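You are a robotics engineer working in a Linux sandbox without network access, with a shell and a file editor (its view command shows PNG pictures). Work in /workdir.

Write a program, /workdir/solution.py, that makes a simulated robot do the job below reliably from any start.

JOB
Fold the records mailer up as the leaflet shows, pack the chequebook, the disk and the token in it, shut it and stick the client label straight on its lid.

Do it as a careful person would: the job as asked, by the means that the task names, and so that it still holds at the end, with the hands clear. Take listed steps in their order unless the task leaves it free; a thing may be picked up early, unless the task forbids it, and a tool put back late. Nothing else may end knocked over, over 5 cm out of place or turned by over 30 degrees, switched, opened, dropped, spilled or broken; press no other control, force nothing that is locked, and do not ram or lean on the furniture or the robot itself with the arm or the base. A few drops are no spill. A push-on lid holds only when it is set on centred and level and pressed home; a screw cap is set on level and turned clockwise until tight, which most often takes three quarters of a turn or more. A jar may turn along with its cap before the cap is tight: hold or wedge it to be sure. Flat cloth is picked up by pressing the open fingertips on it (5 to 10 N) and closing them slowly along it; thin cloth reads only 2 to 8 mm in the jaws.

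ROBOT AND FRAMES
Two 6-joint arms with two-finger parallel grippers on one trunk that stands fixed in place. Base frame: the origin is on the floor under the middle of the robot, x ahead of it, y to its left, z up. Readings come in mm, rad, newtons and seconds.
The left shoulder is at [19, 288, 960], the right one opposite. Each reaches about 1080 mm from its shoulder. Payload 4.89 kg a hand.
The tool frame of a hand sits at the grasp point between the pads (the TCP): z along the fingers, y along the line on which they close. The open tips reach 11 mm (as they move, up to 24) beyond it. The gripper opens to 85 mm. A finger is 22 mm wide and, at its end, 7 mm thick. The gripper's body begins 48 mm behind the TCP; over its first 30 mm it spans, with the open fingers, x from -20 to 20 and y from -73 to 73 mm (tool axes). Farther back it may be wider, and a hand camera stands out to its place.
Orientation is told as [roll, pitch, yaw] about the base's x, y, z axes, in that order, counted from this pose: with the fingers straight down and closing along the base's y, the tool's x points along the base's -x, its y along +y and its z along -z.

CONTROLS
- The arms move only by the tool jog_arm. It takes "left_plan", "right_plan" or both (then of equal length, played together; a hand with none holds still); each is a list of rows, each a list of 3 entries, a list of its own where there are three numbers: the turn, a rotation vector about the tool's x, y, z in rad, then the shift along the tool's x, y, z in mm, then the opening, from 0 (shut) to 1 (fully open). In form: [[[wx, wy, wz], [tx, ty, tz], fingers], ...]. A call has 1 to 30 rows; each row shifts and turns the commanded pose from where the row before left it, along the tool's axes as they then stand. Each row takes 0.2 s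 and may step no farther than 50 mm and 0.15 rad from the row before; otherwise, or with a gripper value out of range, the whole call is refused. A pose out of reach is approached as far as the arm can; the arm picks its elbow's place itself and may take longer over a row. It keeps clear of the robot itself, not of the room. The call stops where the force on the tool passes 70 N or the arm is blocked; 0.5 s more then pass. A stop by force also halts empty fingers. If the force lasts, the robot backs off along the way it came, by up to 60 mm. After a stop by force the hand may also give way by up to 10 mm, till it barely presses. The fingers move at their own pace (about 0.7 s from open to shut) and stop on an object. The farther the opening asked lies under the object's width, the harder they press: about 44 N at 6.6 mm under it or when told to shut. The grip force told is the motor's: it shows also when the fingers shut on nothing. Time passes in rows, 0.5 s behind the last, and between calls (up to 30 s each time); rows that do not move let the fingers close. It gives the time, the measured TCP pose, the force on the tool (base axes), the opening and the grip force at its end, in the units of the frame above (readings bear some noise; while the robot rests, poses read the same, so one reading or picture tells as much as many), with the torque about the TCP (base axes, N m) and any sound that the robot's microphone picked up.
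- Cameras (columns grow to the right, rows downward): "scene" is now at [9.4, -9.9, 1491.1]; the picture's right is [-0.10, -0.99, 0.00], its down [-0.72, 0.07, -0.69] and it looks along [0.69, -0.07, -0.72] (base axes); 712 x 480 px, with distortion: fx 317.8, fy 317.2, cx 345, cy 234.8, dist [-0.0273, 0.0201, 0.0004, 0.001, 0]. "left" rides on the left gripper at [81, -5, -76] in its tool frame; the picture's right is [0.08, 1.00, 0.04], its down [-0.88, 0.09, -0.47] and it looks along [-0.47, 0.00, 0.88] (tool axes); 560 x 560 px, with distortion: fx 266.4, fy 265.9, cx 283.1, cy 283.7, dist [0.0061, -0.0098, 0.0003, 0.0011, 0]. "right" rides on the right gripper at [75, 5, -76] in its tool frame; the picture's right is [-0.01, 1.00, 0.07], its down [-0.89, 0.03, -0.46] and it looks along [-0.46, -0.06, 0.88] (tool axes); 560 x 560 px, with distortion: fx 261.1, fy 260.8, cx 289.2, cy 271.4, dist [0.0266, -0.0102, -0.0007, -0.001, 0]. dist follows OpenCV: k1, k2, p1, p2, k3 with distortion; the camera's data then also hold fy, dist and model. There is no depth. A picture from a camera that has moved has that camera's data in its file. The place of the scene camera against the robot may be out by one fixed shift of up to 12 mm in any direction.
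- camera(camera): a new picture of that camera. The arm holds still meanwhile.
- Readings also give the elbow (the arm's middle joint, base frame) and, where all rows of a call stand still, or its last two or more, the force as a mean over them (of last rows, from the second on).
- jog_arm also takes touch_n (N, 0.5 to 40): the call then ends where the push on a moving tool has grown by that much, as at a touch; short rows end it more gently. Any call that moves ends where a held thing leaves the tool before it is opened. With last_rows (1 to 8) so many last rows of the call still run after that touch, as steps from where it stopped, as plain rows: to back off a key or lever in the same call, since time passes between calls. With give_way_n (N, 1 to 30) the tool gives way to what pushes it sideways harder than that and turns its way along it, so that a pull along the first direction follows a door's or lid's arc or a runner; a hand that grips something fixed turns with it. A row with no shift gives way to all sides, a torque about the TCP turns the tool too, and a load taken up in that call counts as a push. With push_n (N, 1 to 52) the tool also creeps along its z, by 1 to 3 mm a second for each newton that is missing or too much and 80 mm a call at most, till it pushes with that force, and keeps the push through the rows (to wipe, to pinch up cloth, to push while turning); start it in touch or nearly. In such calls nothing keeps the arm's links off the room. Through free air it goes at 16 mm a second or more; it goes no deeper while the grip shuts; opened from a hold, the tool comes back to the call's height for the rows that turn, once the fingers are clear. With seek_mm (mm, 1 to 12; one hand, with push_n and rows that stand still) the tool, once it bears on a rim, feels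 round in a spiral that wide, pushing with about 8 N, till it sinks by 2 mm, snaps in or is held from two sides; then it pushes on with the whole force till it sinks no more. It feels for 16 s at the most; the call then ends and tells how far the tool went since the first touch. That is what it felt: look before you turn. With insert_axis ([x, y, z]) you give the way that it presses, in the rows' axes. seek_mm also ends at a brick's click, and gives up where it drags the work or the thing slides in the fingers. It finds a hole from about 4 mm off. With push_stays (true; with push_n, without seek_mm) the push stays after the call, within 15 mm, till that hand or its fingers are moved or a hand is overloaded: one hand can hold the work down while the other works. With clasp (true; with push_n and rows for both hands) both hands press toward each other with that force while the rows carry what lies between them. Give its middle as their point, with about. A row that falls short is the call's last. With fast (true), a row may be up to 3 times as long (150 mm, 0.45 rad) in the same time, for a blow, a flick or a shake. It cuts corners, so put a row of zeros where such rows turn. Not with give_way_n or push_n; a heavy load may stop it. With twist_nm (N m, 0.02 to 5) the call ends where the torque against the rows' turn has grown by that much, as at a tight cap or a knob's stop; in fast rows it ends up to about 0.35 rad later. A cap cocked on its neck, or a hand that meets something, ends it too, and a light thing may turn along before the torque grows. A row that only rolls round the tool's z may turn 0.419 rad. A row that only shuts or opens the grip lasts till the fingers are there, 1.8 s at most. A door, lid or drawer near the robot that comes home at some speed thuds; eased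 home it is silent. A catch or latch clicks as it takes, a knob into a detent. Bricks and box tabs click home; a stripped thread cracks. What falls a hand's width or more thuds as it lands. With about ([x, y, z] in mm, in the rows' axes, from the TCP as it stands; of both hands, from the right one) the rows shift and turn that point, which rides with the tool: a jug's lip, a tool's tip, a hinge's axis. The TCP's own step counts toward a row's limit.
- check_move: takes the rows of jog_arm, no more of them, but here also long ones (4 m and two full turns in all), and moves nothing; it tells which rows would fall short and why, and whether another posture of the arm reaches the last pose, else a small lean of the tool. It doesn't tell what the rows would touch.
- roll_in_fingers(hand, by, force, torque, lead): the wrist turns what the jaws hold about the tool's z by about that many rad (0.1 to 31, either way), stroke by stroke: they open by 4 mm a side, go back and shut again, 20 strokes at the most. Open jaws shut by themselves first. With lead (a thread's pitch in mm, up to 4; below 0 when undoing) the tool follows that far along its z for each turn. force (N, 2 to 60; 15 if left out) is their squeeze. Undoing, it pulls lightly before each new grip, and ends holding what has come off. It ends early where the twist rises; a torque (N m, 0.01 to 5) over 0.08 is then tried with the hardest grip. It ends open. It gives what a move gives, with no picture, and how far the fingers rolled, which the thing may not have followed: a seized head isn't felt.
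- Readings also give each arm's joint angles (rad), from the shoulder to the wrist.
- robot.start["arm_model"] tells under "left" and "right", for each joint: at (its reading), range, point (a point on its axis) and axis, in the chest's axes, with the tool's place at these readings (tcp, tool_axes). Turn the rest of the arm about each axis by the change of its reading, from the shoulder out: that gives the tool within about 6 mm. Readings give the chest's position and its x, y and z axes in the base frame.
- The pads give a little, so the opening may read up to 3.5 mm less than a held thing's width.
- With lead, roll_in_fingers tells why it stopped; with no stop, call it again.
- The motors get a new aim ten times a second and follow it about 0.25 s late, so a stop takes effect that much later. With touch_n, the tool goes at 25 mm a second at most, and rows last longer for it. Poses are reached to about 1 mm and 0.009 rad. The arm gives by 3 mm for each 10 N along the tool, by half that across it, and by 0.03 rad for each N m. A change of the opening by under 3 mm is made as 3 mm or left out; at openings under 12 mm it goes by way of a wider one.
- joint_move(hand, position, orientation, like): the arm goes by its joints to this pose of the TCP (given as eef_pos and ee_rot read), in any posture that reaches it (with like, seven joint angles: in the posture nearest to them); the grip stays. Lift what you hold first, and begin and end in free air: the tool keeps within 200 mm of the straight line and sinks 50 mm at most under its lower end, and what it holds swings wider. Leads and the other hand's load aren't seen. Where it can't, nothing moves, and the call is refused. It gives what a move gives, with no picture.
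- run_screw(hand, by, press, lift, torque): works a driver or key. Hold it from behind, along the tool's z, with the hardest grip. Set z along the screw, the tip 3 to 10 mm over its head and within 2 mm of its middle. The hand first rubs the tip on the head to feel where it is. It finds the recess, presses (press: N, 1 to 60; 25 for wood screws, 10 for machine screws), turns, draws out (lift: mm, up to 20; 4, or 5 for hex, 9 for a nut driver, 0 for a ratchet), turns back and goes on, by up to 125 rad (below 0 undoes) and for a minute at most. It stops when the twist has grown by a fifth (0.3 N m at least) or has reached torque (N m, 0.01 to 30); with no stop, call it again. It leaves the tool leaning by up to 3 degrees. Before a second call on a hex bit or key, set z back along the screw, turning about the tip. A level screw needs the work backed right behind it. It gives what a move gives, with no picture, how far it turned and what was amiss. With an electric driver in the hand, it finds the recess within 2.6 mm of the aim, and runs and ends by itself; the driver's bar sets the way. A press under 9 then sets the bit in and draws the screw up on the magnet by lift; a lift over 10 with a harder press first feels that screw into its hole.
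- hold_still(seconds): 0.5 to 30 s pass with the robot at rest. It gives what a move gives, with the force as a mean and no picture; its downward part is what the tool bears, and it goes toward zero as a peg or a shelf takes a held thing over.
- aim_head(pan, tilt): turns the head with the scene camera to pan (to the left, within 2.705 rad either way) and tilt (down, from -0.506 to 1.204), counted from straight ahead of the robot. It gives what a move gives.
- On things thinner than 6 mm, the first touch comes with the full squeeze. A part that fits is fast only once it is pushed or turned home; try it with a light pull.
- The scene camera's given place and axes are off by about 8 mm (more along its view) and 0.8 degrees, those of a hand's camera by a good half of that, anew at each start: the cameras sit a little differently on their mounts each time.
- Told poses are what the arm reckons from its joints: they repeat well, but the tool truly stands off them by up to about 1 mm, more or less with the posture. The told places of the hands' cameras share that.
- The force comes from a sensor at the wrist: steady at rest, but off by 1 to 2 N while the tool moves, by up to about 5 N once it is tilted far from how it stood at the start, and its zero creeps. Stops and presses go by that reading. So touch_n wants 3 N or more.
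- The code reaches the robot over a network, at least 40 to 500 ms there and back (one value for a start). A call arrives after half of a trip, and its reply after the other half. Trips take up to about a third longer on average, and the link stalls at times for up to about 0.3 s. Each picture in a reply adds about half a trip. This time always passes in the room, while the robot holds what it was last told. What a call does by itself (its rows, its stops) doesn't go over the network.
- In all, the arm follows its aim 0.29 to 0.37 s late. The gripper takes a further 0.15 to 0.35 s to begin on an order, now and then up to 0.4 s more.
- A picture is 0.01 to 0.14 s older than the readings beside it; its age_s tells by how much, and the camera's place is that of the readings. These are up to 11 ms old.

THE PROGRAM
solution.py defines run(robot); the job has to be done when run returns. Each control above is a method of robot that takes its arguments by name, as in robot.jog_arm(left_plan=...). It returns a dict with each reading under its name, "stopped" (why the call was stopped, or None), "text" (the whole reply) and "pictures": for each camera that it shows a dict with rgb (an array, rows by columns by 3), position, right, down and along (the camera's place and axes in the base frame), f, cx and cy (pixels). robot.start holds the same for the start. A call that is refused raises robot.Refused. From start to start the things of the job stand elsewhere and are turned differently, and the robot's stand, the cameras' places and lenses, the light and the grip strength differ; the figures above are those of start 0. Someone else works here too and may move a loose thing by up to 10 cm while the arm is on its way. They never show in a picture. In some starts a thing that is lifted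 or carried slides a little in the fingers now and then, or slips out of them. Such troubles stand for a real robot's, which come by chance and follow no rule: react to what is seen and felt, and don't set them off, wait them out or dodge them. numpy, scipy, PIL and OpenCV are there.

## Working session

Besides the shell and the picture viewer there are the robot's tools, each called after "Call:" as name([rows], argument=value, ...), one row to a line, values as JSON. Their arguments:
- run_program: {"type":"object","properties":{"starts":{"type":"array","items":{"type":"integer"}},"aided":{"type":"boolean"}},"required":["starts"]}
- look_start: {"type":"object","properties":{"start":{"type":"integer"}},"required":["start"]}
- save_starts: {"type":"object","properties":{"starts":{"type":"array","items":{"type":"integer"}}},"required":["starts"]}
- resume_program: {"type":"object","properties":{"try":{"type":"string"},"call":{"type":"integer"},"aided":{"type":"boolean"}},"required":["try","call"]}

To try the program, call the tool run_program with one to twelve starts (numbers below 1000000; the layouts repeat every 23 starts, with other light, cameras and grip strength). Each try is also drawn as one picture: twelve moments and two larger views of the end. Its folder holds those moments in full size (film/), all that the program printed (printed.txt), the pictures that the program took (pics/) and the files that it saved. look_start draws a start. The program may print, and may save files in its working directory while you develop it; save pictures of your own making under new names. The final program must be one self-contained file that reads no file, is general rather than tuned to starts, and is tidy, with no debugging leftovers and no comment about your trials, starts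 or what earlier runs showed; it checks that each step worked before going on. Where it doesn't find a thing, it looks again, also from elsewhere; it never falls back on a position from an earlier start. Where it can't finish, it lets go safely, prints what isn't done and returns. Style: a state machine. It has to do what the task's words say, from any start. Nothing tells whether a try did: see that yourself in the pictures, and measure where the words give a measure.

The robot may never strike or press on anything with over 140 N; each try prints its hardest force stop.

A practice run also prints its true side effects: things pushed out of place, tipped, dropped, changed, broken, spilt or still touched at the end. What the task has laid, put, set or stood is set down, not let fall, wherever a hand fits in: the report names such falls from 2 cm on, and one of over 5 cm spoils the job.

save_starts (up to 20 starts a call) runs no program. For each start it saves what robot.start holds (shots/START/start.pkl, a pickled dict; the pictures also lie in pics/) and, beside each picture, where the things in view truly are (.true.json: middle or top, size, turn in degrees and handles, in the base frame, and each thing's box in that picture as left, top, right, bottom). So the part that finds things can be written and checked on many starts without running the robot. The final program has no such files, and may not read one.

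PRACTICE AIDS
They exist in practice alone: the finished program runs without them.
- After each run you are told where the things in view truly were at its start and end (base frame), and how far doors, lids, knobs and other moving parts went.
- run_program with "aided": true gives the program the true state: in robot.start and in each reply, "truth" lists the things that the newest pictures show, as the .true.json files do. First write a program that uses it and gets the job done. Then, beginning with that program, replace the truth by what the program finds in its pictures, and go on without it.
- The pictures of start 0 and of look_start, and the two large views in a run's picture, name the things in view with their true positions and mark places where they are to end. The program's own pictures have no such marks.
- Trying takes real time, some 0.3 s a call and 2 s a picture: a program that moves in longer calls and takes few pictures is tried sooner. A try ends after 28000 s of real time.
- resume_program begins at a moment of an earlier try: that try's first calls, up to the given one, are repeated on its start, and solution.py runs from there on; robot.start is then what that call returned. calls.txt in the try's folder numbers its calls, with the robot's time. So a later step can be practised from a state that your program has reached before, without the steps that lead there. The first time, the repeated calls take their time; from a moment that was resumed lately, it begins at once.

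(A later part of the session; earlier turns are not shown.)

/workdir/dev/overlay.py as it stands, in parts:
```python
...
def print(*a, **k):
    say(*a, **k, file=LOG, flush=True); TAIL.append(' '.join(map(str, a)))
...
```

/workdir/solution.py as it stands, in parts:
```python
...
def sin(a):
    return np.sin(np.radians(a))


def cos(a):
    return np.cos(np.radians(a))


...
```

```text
truly, parts that move: records mailer left front ear turns from 90 (shut) to 0 (open) degrees: -0 at the start, -76.6 to 170.5 on the way, 89.5 at the end; records mailer front wall turns from 90 (shut) to 0 (open) degrees: 0 at the start, 0 to 161.1 on the way, 89.4 at the end; records mailer left wall top turns from 90 (shut) to 0 (open) degrees: -0 at the start, -0 to 94.5 on the way, 94.2 at the end; records mailer left outer wall turns from 90 (shut) to 0 (open) degrees: 0 at the start, 0 to 90.4 on the way, 89.6 at the end; records mailer left inner wall turns from 90 (shut) to 0 (open) degrees: -0 at the start, -0 to 108.2 on the way, 85.2 at the end; records mailer left back ear turns from 90 (shut) to 0 (open) degrees: 0 at the start, -74.5 to 166.5 on the way, 89.5 at the end; records mailer right front ear turns from 90 (shut) to 0 (open) degrees: -0 at the start, -76.6 to 169 on the way, 89.5 at the end; records mailer left lid wing turns from 90 (shut) to 0 (open) degrees: 0 at the start, 0 to 162 on the way, 89.1 at the end

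start 77123: the program ran to its end; ended at 779 s after 392 calls; force stops 0; side effects: none; picture: runs/088_start77123/film.png
truly, at the start (base frame, mm): records mailer middle [724.0, -493.0, 731.0], turned -66.0 degrees; chequebook middle [618.0, -160.0, 737.0], turned 179.0 degrees; records mailer inside top [728.0, -492.0, 732.0], turned -66.0 degrees; disk middle [524.0, -163.0, 737.0], turned -65.0 degrees; token middle [750.0, -129.0, 737.0], turned -161.0 degrees; client label middle [983.0, -598.0, 800.0], turned -52.0 degrees; records mailer left front ear middle [594.0, -426.0, 731.0], turned to -0.0 degrees (shut 90.0, open 0.0); records mailer front wall middle [639.0, -531.0, 731.0], turned to 0.0 degrees (shut 90.0, open 0.0); records mailer left outer wall middle [674.0, -378.0, 731.0], turned to 0.0 degrees (shut 90.0, open 0.0); records mailer left wall top middle [659.0, -344.0, 731.0], turned to -0.0 degrees (shut 90.0, open 0.0); records mailer left inner wall middle [644.0, -310.0, 731.0], turned to -0.0 degrees (shut 90.0, open 0.0); records mailer right front ear middle [685.0, -635.0, 731.0], turned to -0.0 degrees (shut 90.0, open 0.0); records mailer left back ear middle [763.0, -352.0, 731.0], turned to 0.0 degrees (shut 90.0, open 0.0); records mailer right outer wall middle [774.0, -608.0, 731.0], turned to 0.0 degrees (shut 90.0, open 0.0); blue desk pad middle [795.0, -434.0, 727.0], turned -52.0 degrees; records mailer back wall middle [810.0, -456.0, 731.0], turned to -0.0 degrees (shut 90.0, open 0.0)
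truly, at the end (base frame, mm): client label middle [629.0, -288.0, 799.0], turned -97.0 degrees; records mailer right wall top middle [616.0, -355.0, 800.0], turned to 93.0 degrees (shut 90.0, open 0.0); records mailer left wall top middle [636.0, -181.0, 800.0], turned to 93.5 degrees (shut 90.0, open 0.0); records mailer right lid wing middle [618.0, -348.0, 772.0], turned to 89.1 degrees (shut 90.0, open 0.0); records mailer right outer wall middle [616.0, -359.0, 766.0], turned to 89.6 degrees (shut 90.0, open 0.0); records mailer right inner wall middle [617.0, -352.0, 766.0], turned to 86.4 degrees (shut 90.0, open 0.0); records mailer left lid wing middle [637.0, -189.0, 772.0], turned to 89.1 degrees (shut 90.0, open 0.0); records mailer left outer wall middle [637.0, -178.0, 766.0], turned to 89.6 degrees (shut 90.0, open 0.0); records mailer left inner wall middle [636.0, -185.0, 766.0], turned to 86.0 degrees (shut 90.0, open 0.0); records mailer lid middle [627.0, -268.0, 798.0], turned to 91.5 degrees (shut 90.0, open 0.0); records mailer front wall middle [567.0, -261.0, 765.0], turned to 89.4 degrees (shut 90.0, open 0.0); records mailer tuck flap middle [570.0, -262.0, 764.0], turned to 88.1 degrees (shut 90.0, open 0.0); records mailer back wall middle [684.0, -275.0, 766.0], turned to 90.8 degrees (shut 90.0, open 0.0); blue desk pad middle [795.0, -434.0, 727.0], turned -51.0 degrees
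truly, parts that move: records mailer left front ear turns from 90 (shut) to 0 (open) degrees: -0 at the start, -78.1 to 172 on the way, 89.5 at the end; records mailer front wall turns from 90 (shut) to 0 (open) degrees: 0 at the start, 0 to 161.5 on the way, 89.4 at the end; records mailer left outer wall turns from 90 (shut) to 0 (open) degrees: 0 at the start, 0 to 90.4 on the way, 89.6 at the end; records mailer left wall top turns from 90 (shut) to 0 (open) degrees: -0 at the start, -0 to 94.3 on the way, 93.5 at the end; records mailer left inner wall turns from 90 (shut) to 0 (open) degrees: -0 at the start, -0 to 106.8 on the way, 86 at the end; records mailer right front ear turns from 90 (shut) to 0 (open) degrees: -0 at the start, -78.1 to 172 on the way, 89.5 at the end; records mailer left back ear turns from 90 (shut) to 0 (open) degrees: 0 at the start, -76.6 to 166.9 on the way, 89.5 at the end; records mailer right outer wall turns from 90 (shut) to 0 (open) degrees: 0 at the start, 0 to 90.3 on the way, 89.6 at the end

start 123456: the program ran to its end; ended at 787 s after 397 calls; force stops 0; side effects: none; picture: runs/088_start123456/film.png
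truly, at the start (base frame, mm): records mailer middle [795.0, -454.0, 735.0], turned -38.0 degrees; chequebook middle [700.0, -131.0, 742.0], turned 111.0 degrees; records mailer inside top [797.0, -451.0, 737.0], turned -38.0 degrees; disk middle [668.0, -32.0, 741.0], turned -53.0 degrees; token middle [770.0, -70.0, 742.0], turned 80.0 degrees; client label middle [1061.0, -524.0, 805.0], turned -45.0 degrees; records mailer left front ear middle [648.0, -457.0, 735.0], turned to -0.0 degrees (shut 90.0, open 0.0); records mailer front wall middle [738.0, -527.0, 735.0], turned to 0.0 degrees (shut 90.0, open 0.0); records mailer left wall top middle [666.0, -354.0, 735.0], turned to -0.0 degrees (shut 90.0, open 0.0); records mailer left inner wall middle [636.0, -331.0, 735.0], turned to -0.0 degrees (shut 90.0, open 0.0); records mailer left outer wall middle [695.0, -377.0, 735.0], turned to 0.0 degrees (shut 90.0, open 0.0); records mailer right front ear middle [829.0, -596.0, 735.0], turned to -0.0 degrees (shut 90.0, open 0.0); records mailer left back ear middle [761.0, -311.0, 735.0], turned to 0.0 degrees (shut 90.0, open 0.0)
truly, at the end (base frame, mm): client label middle [667.0, -257.0, 804.0], turned -89.0 degrees; records mailer right wall top middle [665.0, -325.0, 804.0], turned to 93.0 degrees (shut 90.0, open 0.0); records mailer left wall top middle [661.0, -150.0, 804.0], turned to 94.1 degrees (shut 90.0, open 0.0); records mailer right lid wing middle [666.0, -317.0, 776.0], turned to 89.2 degrees (shut 90.0, open 0.0); records mailer left lid wing middle [662.0, -158.0, 776.0], turned to 89.1 degrees (shut 90.0, open 0.0); records mailer right outer wall middle [665.0, -329.0, 770.0], turned to 89.6 degrees (shut 90.0, open 0.0);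 records mailer left outer wall middle [661.0, -147.0, 770.0], turned to 89.6 degrees (shut 90.0, open 0.0); records mailer right inner wall middle [665.0, -322.0, 770.0], turned to 86.4 degrees (shut 90.0, open 0.0); records mailer left inner wall middle [661.0, -154.0, 770.0], turned to 85.3 degrees (shut 90.0, open 0.0); records mailer lid middle [663.0, -238.0, 802.0], turned to 91.5 degrees (shut 90.0, open 0.0); records mailer front wall middle [603.0, -239.0, 770.0], turned to 89.4 degrees (shut 90.0, open 0.0); records mailer tuck flap middle [607.0, -239.0, 769.0], turned to 88.1 degrees (shut 90.0, open 0.0); records mailer back wall middle [721.0, -236.0, 770.0], turned to 90.8 degrees (shut 90.0, open 0.0); blue desk pad middle [855.0, -384.0, 732.0], turned -45.0 degrees
truly, parts that move: records mailer left front ear turns from 90 (shut) to 0 (open) degrees: -0 at the start, -77 to 172 on the way, 89.5 at the end; records mailer front wall turns from 90 (shut) to 0 (open) degrees: 0 at the start, 0 to 161.1 on the way, 89.4 at the end; records mailer left wall top turns from 90 (shut) to 0 (open) degrees: -0 at the start, -0 to 98 on the way, 94.1 at the end; records mailer left inner wall turns from 90 (shut) to 0 (open) degrees: -0 at the start, -0 to 105.4 on the way, 85.3 at the end; records mailer left outer wall turns from 90 (shut) to 0 (open) degrees: 0 at the start, 0 to 90.4 on the way, 89.6 at the end; records mailer right front ear turns from 90 (shut) to 0 (open) degrees: -0 at the start, -77 to 170.6 on the way, 89.5 at the end; records mailer left back ear turns from 90 (shut) to 0 (open) degrees: 0 at the start, -76.2 to 167.5 on the way, 89.5 at the end; records mailer back wall turns from 90 (shut) to 0 (open) degrees: -0 at the start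, -0.5 to 160.9 on the way, 90.8 at the end

start 314159: the program ran to its end; ended at 791 s after 400 calls; force stops 0; side effects: none; picture: runs/088_start314159/film.png
truly, at the start (base frame, mm): records mailer middle [799.0, -291.0, 740.0], turned -44.0 degrees; chequebook middle [730.0, -24.0, 746.0], turned 120.0 degrees; records mailer inside top [802.0, -288.0, 741.0], turned -44.0 degrees; disk middle [613.0, -78.0, 746.0], turned -136.0 degrees; token middle [705.0, 85.0, 746.0], turned 134.0 degrees; client label middle [1079.0, -345.0, 809.0], turned -40.0 degrees; records mailer left front ear middle [654.0, -277.0, 740.0], turned to -0.0 degrees (shut 90.0, open 0.0); records mailer left inner wall middle [656.0, -151.0, 740.0], turned to -0.0 degrees (shut 90.0, open 0.0); records mailer front wall middle [734.0, -357.0, 740.0], turned to 0.0 degrees (shut 90.0, open 0.0); records mailer left wall top middle [683.0, -177.0, 740.0], turned to -0.0 degrees (shut 90.0, open 0.0); records mailer left outer wall middle [710.0, -203.0, 740.0], turned to 0.0 degrees (shut 90.0, open 0.0); records mailer left back ear middle [782.0, -145.0, 740.0], turned to 0.0 degrees (shut 90.0, open 0.0); records mailer right front ear middle [817.0, -436.0, 740.0], turned to -0.0 degrees (shut 90.0, open 0.0); records mailer left lid wing middle [854.0, -84.0, 740.0], turned to 0.0 degrees (shut 90.0, open 0.0)
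truly, at the end (base frame, mm): client label middle [664.0, -109.0, 809.0], turned -83.0 degrees; records mailer right wall top middle [668.0, -178.0, 809.0], turned to 92.8 degrees (shut 90.0, open 0.0); records mailer left wall top middle [647.0, -3.0, 809.0], turned to 93.9 degrees (shut 90.0, open 0.0); records mailer right lid wing middle [668.0, -170.0, 781.0], turned to 89.1 degrees (shut 90.0, open 0.0); records mailer left lid wing middle [649.0, -11.0, 781.0], turned to 89.1 degrees (shut 90.0, open 0.0); records mailer right outer wall middle [668.0, -181.0, 775.0], turned to 89.6 degrees (shut 90.0, open 0.0); records mailer left outer wall middle [647.0, 0.0, 775.0], turned to 89.6 degrees (shut 90.0, open 0.0); records mailer right inner wall middle [667.0, -174.0, 775.0], turned to 86.6 degrees (shut 90.0, open 0.0); records mailer left inner wall middle [648.0, -7.0, 775.0], turned to 85.5 degrees (shut 90.0, open 0.0); records mailer lid middle [658.0, -90.0, 807.0], turned to 91.5 degrees (shut 90.0, open 0.0); records mailer front wall middle [598.0, -97.0, 774.0], turned to 89.4 degrees (shut 90.0, open 0.0); records mailer tuck flap middle [601.0, -97.0, 773.0], turned to 88.1 degrees (shut 90.0, open 0.0); records mailer back wall middle [715.0, -84.0, 775.0], turned to 90.8 degrees (shut 90.0, open 0.0); blue desk pad middle [862.0, -223.0, 736.0], turned -40.0 degrees
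truly, parts that move: records mailer left front ear turns from 90 (shut) to 0 (open) degrees: -0 at the start, -77.8 to 169.8 on the way, 89.5 at the end; records mailer left inner wall turns from 90 (shut) to 0 (open) degrees: -0 at the start, -0 to 118.2 on the way, 85.5 at the end; records mailer front wall turns from 90 (shut) to 0 (open) degrees: 0 at the start, 0 to 161.5 on the way, 89.4 at the end; records mailer left wall top turns from 90 (shut) to 0 (open) degrees: -0 at the start, -0 to 97.8 on the way, 93.9 at the end; records mailer left outer wall turns from 90 (shut) to 0 (open) degrees: 0 at the start, 0 to 90.3 on the way, 89.6 at the end; records mailer left back ear turns from 90 (shut) to 0 (open) degrees: 0 at the start, -63.8 to 165.3 on the way, 89.5 at the end; records mailer right front ear turns from 90 (shut) to 0 (open) degrees: -0 at the start, -77.8 to 170.6 on the way, 89.5 at the end; records mailer left lid wing turns from 90 (shut) to 0 (open) degrees: 0 at the start, 0 to 163.5 on the way, 89.1 at the end

start 500001: the program ran to its end; ended at 747 s after 388 calls; force stops 0; side effects: none; picture: runs/088_start500001/film.png
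truly, at the start (base frame, mm): records mailer middle [724.0, -494.0, 731.0], turned -66.0 degrees; chequebook middle [618.0, -161.0, 737.0], turned 179.0 degrees; records mailer inside top [728.0, -492.0, 732.0], turned -66.0 degrees; disk middle [524.0, -163.0, 737.0], turned -65.0 degrees; token middle [750.0, -129.0, 737.0], turned -161.0 degrees; client label middle [982.0, -598.0, 800.0], turned -52.0 degrees; records mailer left front ear middle [594.0, -426.0, 731.0], turned to -0.0 degrees (shut 90.0, open 0.0); records mailer front wall middle [639.0, -531.0, 731.0], turned to 0.0 degrees (shut 90.0, open 0.0); records mailer left wall top middle [659.0, -344.0, 731.0], turned to -0.0 degrees (shut 90.0, open 0.0); records mailer left inner wall middle [644.0, -310.0, 731.0], turned to -0.0 degrees (shut 90.0, open 0.0); records mailer left outer wall middle [674.0, -379.0, 731.0], turned to 0.0 degrees (shut 90.0, open 0.0); records mailer right front ear middle [685.0, -635.0, 731.0], turned to -0.0 degrees (shut 90.0, open 0.0)
truly, at the end (base frame, mm): client label middle [629.0, -288.0, 800.0], turned -96.0 degrees; records mailer right wall top middle [615.0, -357.0, 800.0], turned to 93.2 degrees (shut 90.0, open 0.0); records mailer left wall top middle [634.0, -182.0, 800.0], turned to 93.8 degrees (shut 90.0, open 0.0); records mailer right lid wing middle [618.0, -349.0, 772.0], turned to 89.1 degrees (shut 90.0, open 0.0); records mailer right outer wall middle [615.0, -360.0, 766.0], turned to 89.6 degrees (shut 90.0, open 0.0); records mailer left lid wing middle [635.0, -190.0, 772.0], turned to 89.1 degrees (shut 90.0, open 0.0); records mailer right inner wall middle [616.0, -353.0, 766.0], turned to 86.2 degrees (shut 90.0, open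 0.0); records mailer left outer wall middle [635.0, -179.0, 766.0], turned to 89.6 degrees (shut 90.0, open 0.0); records mailer left inner wall middle [634.0, -186.0, 765.0], turned to 85.6 degrees (shut 90.0, open 0.0); records mailer lid middle [625.0, -270.0, 798.0], turned to 91.5 degrees (shut 90.0, open 0.0); records mailer front wall middle [566.0, -263.0, 765.0], turned to 89.4 degrees (shut 90.0, open 0.0); records mailer tuck flap middle [569.0, -264.0, 764.0], turned to 88.1 degrees (shut 90.0, open 0.0); records mailer back wall middle [683.0, -276.0, 766.0], turned to 90.8 degrees (shut 90.0, open 0.0); blue desk pad middle [796.0, -435.0, 727.0], turned -52.0 degrees
truly, parts that move: records mailer left front ear turns from 90 (shut) to 0 (open) degrees: -0 at the start, -76.9 to 172 on the way, 89.5 at the end; records mailer front wall turns from 90 (shut) to 0 (open) degrees: 0 at the start, 0 to 161.1 on the way, 89.4 at the end; records mailer left wall top turns from 90 (shut) to 0 (open) degrees: -0 at the start, -0 to 94.5 on the way, 93.8 at the end; records mailer left inner wall turns from 90 (shut) to 0 (open) degrees: -0 at the start, -0 to 109.6 on the way, 85.6 at the end; records mailer left outer wall turns from 90 (shut) to 0 (open) degrees: 0 at the start, 0 to 90.4 on the way, 89.6 at the end; records mailer right front ear turns from 90 (shut) to 0 (open) degrees: -0 at the start, -76.9 to 172 on the way, 89.5 at the end; records mailer left back ear turns from 90 (shut) to 0 (open) degrees: 0 at the start, -76.7 to 168 on the way, 89.5 at the end; records mailer back wall turns from 90 (shut) to 0 (open) degrees: -0 at the start, -0.5 to 161 on the way, 90.8 at the end

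start 765432: the program ran to its end; ended at 793 s after 386 calls; force stops 0; side effects: none; picture: runs/088_start765432/film.png
truly, at the start (base frame, mm): records mailer middle [795.0, -454.0, 735.0], turned -38.0 degrees; chequebook middle [700.0, -131.0, 742.0], turned 111.0 degrees; records mailer inside top [797.0, -451.0, 737.0], turned -38.0 degrees; disk middle [668.0, -32.0, 741.0], turned -53.0 degrees; token middle [770.0, -70.0, 742.0], turned 80.0 degrees; client label middle [1061.0, -524.0, 805.0], turned -45.0 degrees; records mailer left front ear middle [648.0, -457.0, 735.0], turned to -0.0 degrees (shut 90.0, open 0.0); records mailer left inner wall middle [636.0, -331.0, 735.0], turned to -0.0 degrees (shut 90.0, open 0.0); records mailer left wall top middle [666.0, -354.0, 735.0], turned to -0.0 degrees (shut 90.0, open 0.0); records mailer left outer wall middle [695.0, -377.0, 735.0], turned to 0.0 degrees (shut 90.0, open 0.0); records mailer front wall middle [738.0, -527.0, 735.0], turned to 0.0 degrees (shut 90.0, open 0.0); records mailer left back ear middle [761.0, -311.0, 735.0], turned to 0.0 degrees (shut 90.0, open 0.0); records mailer right front ear middle [829.0, -596.0, 735.0], turned to -0.0 degrees (shut 90.0, open 0.0)
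truly, at the end (base frame, mm): client label middle [669.0, -254.0, 804.0], turned -90.0 degrees; records mailer right wall top middle [665.0, -322.0, 804.0], turned to 92.9 degrees (shut 90.0, open 0.0); records mailer left wall top middle [664.0, -147.0, 804.0], turned to 93.8 degrees (shut 90.0, open 0.0); records mailer right lid wing middle [667.0, -314.0, 776.0], turned to 89.2 degrees (shut 90.0, open 0.0); records mailer left lid wing middle [665.0, -155.0, 776.0], turned to 89.1 degrees (shut 90.0, open 0.0); records mailer right outer wall middle [665.0, -326.0, 770.0], turned to 89.6 degrees (shut 90.0, open 0.0); records mailer left outer wall middle [664.0, -143.0, 770.0], turned to 89.6 degrees (shut 90.0, open 0.0); records mailer right inner wall middle [665.0, -318.0, 770.0], turned to 86.5 degrees (shut 90.0, open 0.0); records mailer left inner wall middle [664.0, -151.0, 770.0], turned to 85.6 degrees (shut 90.0, open 0.0); records mailer lid middle [665.0, -234.0, 802.0], turned to 91.5 degrees (shut 90.0, open 0.0); records mailer front wall middle [605.0, -235.0, 770.0], turned to 89.4 degrees (shut 90.0, open 0.0); records mailer tuck flap middle [608.0, -235.0, 769.0], turned to 88.1 degrees (shut 90.0, open 0.0); records mailer back wall middle [723.0, -234.0, 770.0], turned to 90.8 degrees (shut 90.0, open 0.0); blue desk pad middle [856.0, -385.0, 732.0], turned -45.0 degrees
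truly, parts that move: records mailer left front ear turns from 90 (shut) to 0 (open) degrees: -0 at the start, -38 to 170.7 on the way, 89.5 at the end; records mailer left inner wall turns from 90 (shut) to 0 (open) degrees: -0 at the start, -0 to 107.7 on the way, 85.6 at the end; records mailer left wall top turns from 90 (shut) to 0 (open) degrees: -0 at the start, -0 to 97.1 on the way, 93.8 at the end; records mailer left outer wall turns from 90 (shut) to 0 (open) degrees: 0 at the start, 0 to 90.3 on the way, 89.6 at the end; records mailer front wall turns from 90 (shut) to 0 (open) degrees: 0 at the start, 0 to 161.4 on the way, 89.4 at the end; records mailer left back ear turns from 90 (shut) to 0 (open) degrees: 0 at the start, -75.8 to 164.7 on the way, 89.5 at the end; records mailer right front ear turns from 90 (shut) to 0 (open) degrees: -0 at the start, -77.8 to 171.2 on the way, 89.5 at the end; records mailer back wall turns from 90 (shut) to 0 (open) degrees: -0 at the start, -0.6 to 160.9 on the way, 90.8 at the end

start 999331: the program ran to its end; ended at 776 s after 394 calls; force stops 0; side effects: none; picture: runs/088_start999331/film.png
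truly, at the start (base frame, mm): records mailer middle [724.0, -493.0, 731.0], turned -66.0 degrees; chequebook middle [618.0, -160.0, 737.0], turned 179.0 degrees; records mailer inside top [728.0, -492.0, 732.0], turned -66.0 degrees; disk middle [524.0, -163.0, 737.0], turned -65.0 degrees; token middle [750.0, -129.0, 737.0], turned -161.0 degrees; client label middle [983.0, -598.0, 800.0], turned -52.0 degrees; records mailer left front ear middle [594.0, -426.0, 731.0], turned to -0.0 degrees (shut 90.0, open 0.0); records mailer front wall middle [639.0, -531.0, 731.0], turned to 0.0 degrees (shut 90.0, open 0.0); records mailer right front ear middle [685.0, -635.0, 731.0], turned to -0.0 degrees (shut 90.0, open 0.0); records mailer left outer wall middle [674.0, -378.0, 731.0], turned to 0.0 degrees (shut 90.0, open 0.0); records mailer left wall top middle [659.0, -344.0, 731.0], turned to -0.0 degrees (shut 90.0, open 0.0); records mailer left inner wall middle [644.0, -310.0, 731.0], turned to -0.0 degrees (shut 90.0, open 0.0); records mailer right outer wall middle [774.0, -608.0, 731.0], turned to 0.0 degrees (shut 90.0, open 0.0); blue desk pad middle [795.0, -434.0, 727.0], turned -52.0 degrees; records mailer left back ear middle [763.0, -352.0, 731.0], turned to 0.0 degrees (shut 90.0, open 0.0)
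truly, at the end (base frame, mm): client label middle [634.0, -281.0, 800.0], turned -97.0 degrees; records mailer left wall top middle [641.0, -174.0, 800.0], turned to 89.0 degrees (shut 90.0, open 0.0); records mailer right wall top middle [621.0, -348.0, 800.0], turned to 90.1 degrees (shut 90.0, open 0.0); records mailer left lid wing middle [641.0, -182.0, 772.0], turned to 89.2 degrees (shut 90.0, open 0.0); records mailer left outer wall middle [641.0, -171.0, 766.0], turned to 89.6 degrees (shut 90.0, open 0.0); records mailer right lid wing middle [623.0, -341.0, 772.0], turned to 89.2 degrees (shut 90.0, open 0.0); records mailer left inner wall middle [640.0, -178.0, 766.0], turned to 90.4 degrees (shut 90.0, open 0.0); records mailer right outer wall middle [621.0, -351.0, 766.0], turned to 89.6 degrees (shut 90.0, open 0.0); records mailer right inner wall middle [621.0, -344.0, 766.0], turned to 89.3 degrees (shut 90.0, open 0.0); records mailer lid middle [631.0, -261.0, 798.0], turned to 91.5 degrees (shut 90.0, open 0.0); records mailer front wall middle [572.0, -254.0, 765.0], turned to 89.4 degrees (shut 90.0, open 0.0); records mailer tuck flap middle [575.0, -255.0, 764.0], turned to 88.1 degrees (shut 90.0, open 0.0); records mailer back wall middle [689.0, -268.0, 766.0], turned to 90.8 degrees (shut 90.0, open 0.0); blue desk pad middle [795.0, -434.0, 727.0], turned -52.0 degrees
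truly, parts that move: records mailer left front ear turns from 90 (shut) to 0 (open) degrees: -0 at the start, -78.2 to 172 on the way, 89.5 at the end; records mailer front wall turns from 90 (shut) to 0 (open) degrees: 0 at the start, 0 to 161.5 on the way, 89.4 at the end; records mailer right front ear turns from 90 (shut) to 0 (open) degrees: -0 at the start, -78.2 to 172 on the way, 89.5 at the end; records mailer left outer wall turns from 90 (shut) to 0 (open) degrees: 0 at the start, 0 to 90.4 on the way, 89.6 at the end; records mailer left wall top turns from 90 (shut) to 0 (open) degrees: -0 at the start, -0 to 97.5 on the way, 89 at the end; records mailer left inner wall turns from 90 (shut) to 0 (open) degrees: -0 at the start, -0 to 120.1 on the way, 90.4 at the end; records mailer right outer wall turns from 90 (shut) to 0 (open) degrees: 0 at the start, 0 to 90.4 on the way, 89.6 at the end; records mailer left back ear turns from 90 (shut) to 0 (open) degrees: 0 at the start, -75.9 to 166 on the way, 89.5 at the end
```

```bash
cd /workdir && cmp solution.py runs/088_start1007/solution.py && cmp solution.py tmp/solution_087.py && echo "solution.py is the tested final build"; python3 dev/lint.py; grep -n "open(\|truth\|pickle\|print(\|^import\|^from" solution.py; python3 - <<'EOF'
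import numpy as np, glob, json
from PIL import Image, ImageDraw
D={1007:((658,-160,-95),(649,-231),(662,-49),(656,-140)),
2311:((651,-235,-93),(642,-306),(652,-124),(648,-215)),
5150:((606,-280,-89),(605,-352),(600,-170),(603,-261)),
9042:((672,-101,-88),(670,-173),(664,9),(668,-82)),
17389:((672,-276,-89),(669,-348),(664,-166),(667,-257)),
40404:((689,-224,-97),(675,-293),(696,-112),(686,-203)),
77123:((629,-288,-97),(616,-359),(637,-178),(627,-268)),
123456:((667,-257,-89),(665,-329),(661,-147),(663,-238)),
314159:((664,-109,-83),(668,-181),(647,0),(658,-90)),
500001:((629,-288,-96),(615,-360),(635,-179),(625,-270)),
765432:((669,-254,-90),(665,-326),(664,-143),(665,-234)),
999331:((634,-281,-97),(621,-351),(641,-171),(631,-261))}
S=180; o=Image.new('RGB',(S*8,S*6))
for k,(s,(l,r,le,lid)) in enumerate(D.items()):
    d=np.subtract(r,le); yaw=np.degrees(np.arctan2(d[1],d[0])); c,sn=np.cos(np.radians(yaw)),np.sin(np.radians(yaw)); q=np.subtract(l[:2],lid)
    print(s,'skew %.1f'%(l[2]-yaw),'offset %.1f %.1f'%(c*q[0]+sn*q[1],-sn*q[0]+c*q[1]))
    p=sorted(glob.glob(f'/workdir/runs/088_start{s}/pics/*.png')); sc=[i for i,f in enumerate(p) if 'scene' in f]
    pos=lambda f: np.array(json.load(open(f[:-3]+'json'))['position'])
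    last=p[sc[-4]-1]
    fs=[f for f in p[:sc[-4]] if np.linalg.norm(pos(f)-pos(last))<15][-3:]+[p[sc[-1]-1]]
    for j,f in enumerate(fs):
        im=Image.open(f).crop((100,100,460,460)).resize((S,S)); ImageDraw.Draw(im).text((3,3),str(s),fill='yellow'); n=4*k+j; o.paste(im,(S*(n%8),S*(n//8)))
o.save('/workdir/tmp/v.png')
EOF
grep -H . runs/08[78]_start*/printed.txt
```

```text
solution.py is the tested final build
undefined {'trouble'}
unused []
lines 1545 longest 139
2:import re
3:from collections import Counter
4:from contextlib import suppress
5:from copy import copy
6:from itertools import product
8:import cv2
9:import numpy as np
10:from scipy.ndimage import gaussian_filter
11:from scipy.spatial.transform import Rotation
719:def footprint(slabs):
726:    return cv2.intersectConvexConvex(footprint(item_shape(grown)), outline)[0] > 0
855:        base = footprint(mailer_shape(values_of(self.box))[:1])
904:        edges = footprint(pad_shape(values_of(self.eyes.pad))), footprint(mailer_shape({**self.folds, **values_of(self.box)}))
911:            return not any(crowds(shape, footprint(item_shape(after[other])), margin) for other in after if other != of_all_but)
932:        swept = footprint(mailer_shape(values_of(self.box)) + mailer_shape(values_of(self.work_place())))
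937:        others = [footprint(item_shape(item)) for other, item in self.items.items() if other != name]
1532:                print(f'{state}: {trouble}')
1537:                    print('Not done:', ', '.join(self.to_do))
1007 skew -0.9 offset 19.8 3.4
2311 skew 0.1 offset 19.8 4.1
5150 skew -0.6 offset 19.1 2.5
9042 skew 0.1 offset 19.1 3.4
17389 skew -0.6 offset 19.1 4.5
40404 skew -0.4 offset 20.5 5.4
77123 skew -0.4 offset 19.6 4.3
123456 skew -0.3 offset 19.1 3.6
314159 skew 0.4 offset 19.6 3.8
500001 skew 0.3 offset 17.5 6.0
765432 skew -0.3 offset 20.0 3.9
999331 skew -0.7 offset 19.5 5.2
runs/087_start134/printed.txt:clear_space: the right hand lost what it held
runs/087_start134/printed.txt:start_back_crease: the left hand lost what it held
runs/087_start139/printed.txt:shut_lid: the lid has not stayed down
runs/087_start140/printed.txt:pack: the disk does not go down into the mailer
runs/087_start140/printed.txt:pack: the right hand lost what it held
runs/087_start142/printed.txt:fetch_blank: the right hand lost what it held
runs/088_start17389/printed.txt:clear_space: the right hand lost what it held
```

View /workdir/tmp/v.png

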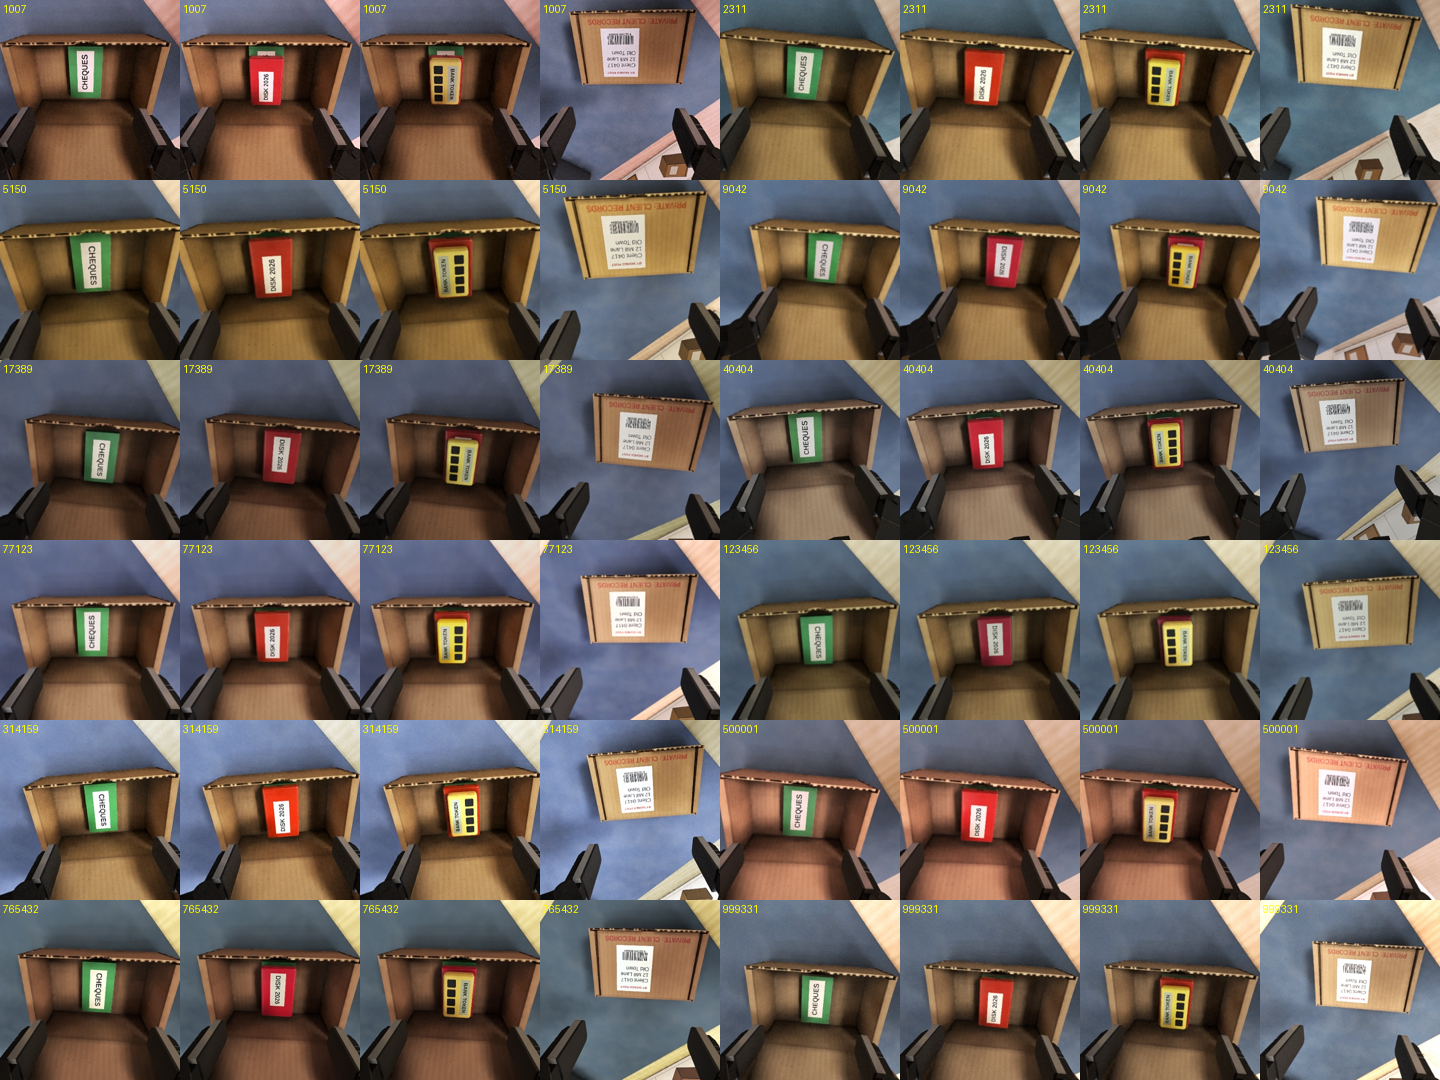

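```bash
cd /workdir && cmp solution.py tmp/solution_087.py && echo identical && python3 -c "import ast;t=ast.parse(open('solution.py').read());print([n.name for n in t.body if isinstance(n,ast.FunctionDef) and n.name=='run'])" && wc -l solution.py && grep -nE "truth|open\(|imwrite|pickle|np\.load|\.save\(" solution.py | head
```

```text
identical
['run']
1545 solution.py
```

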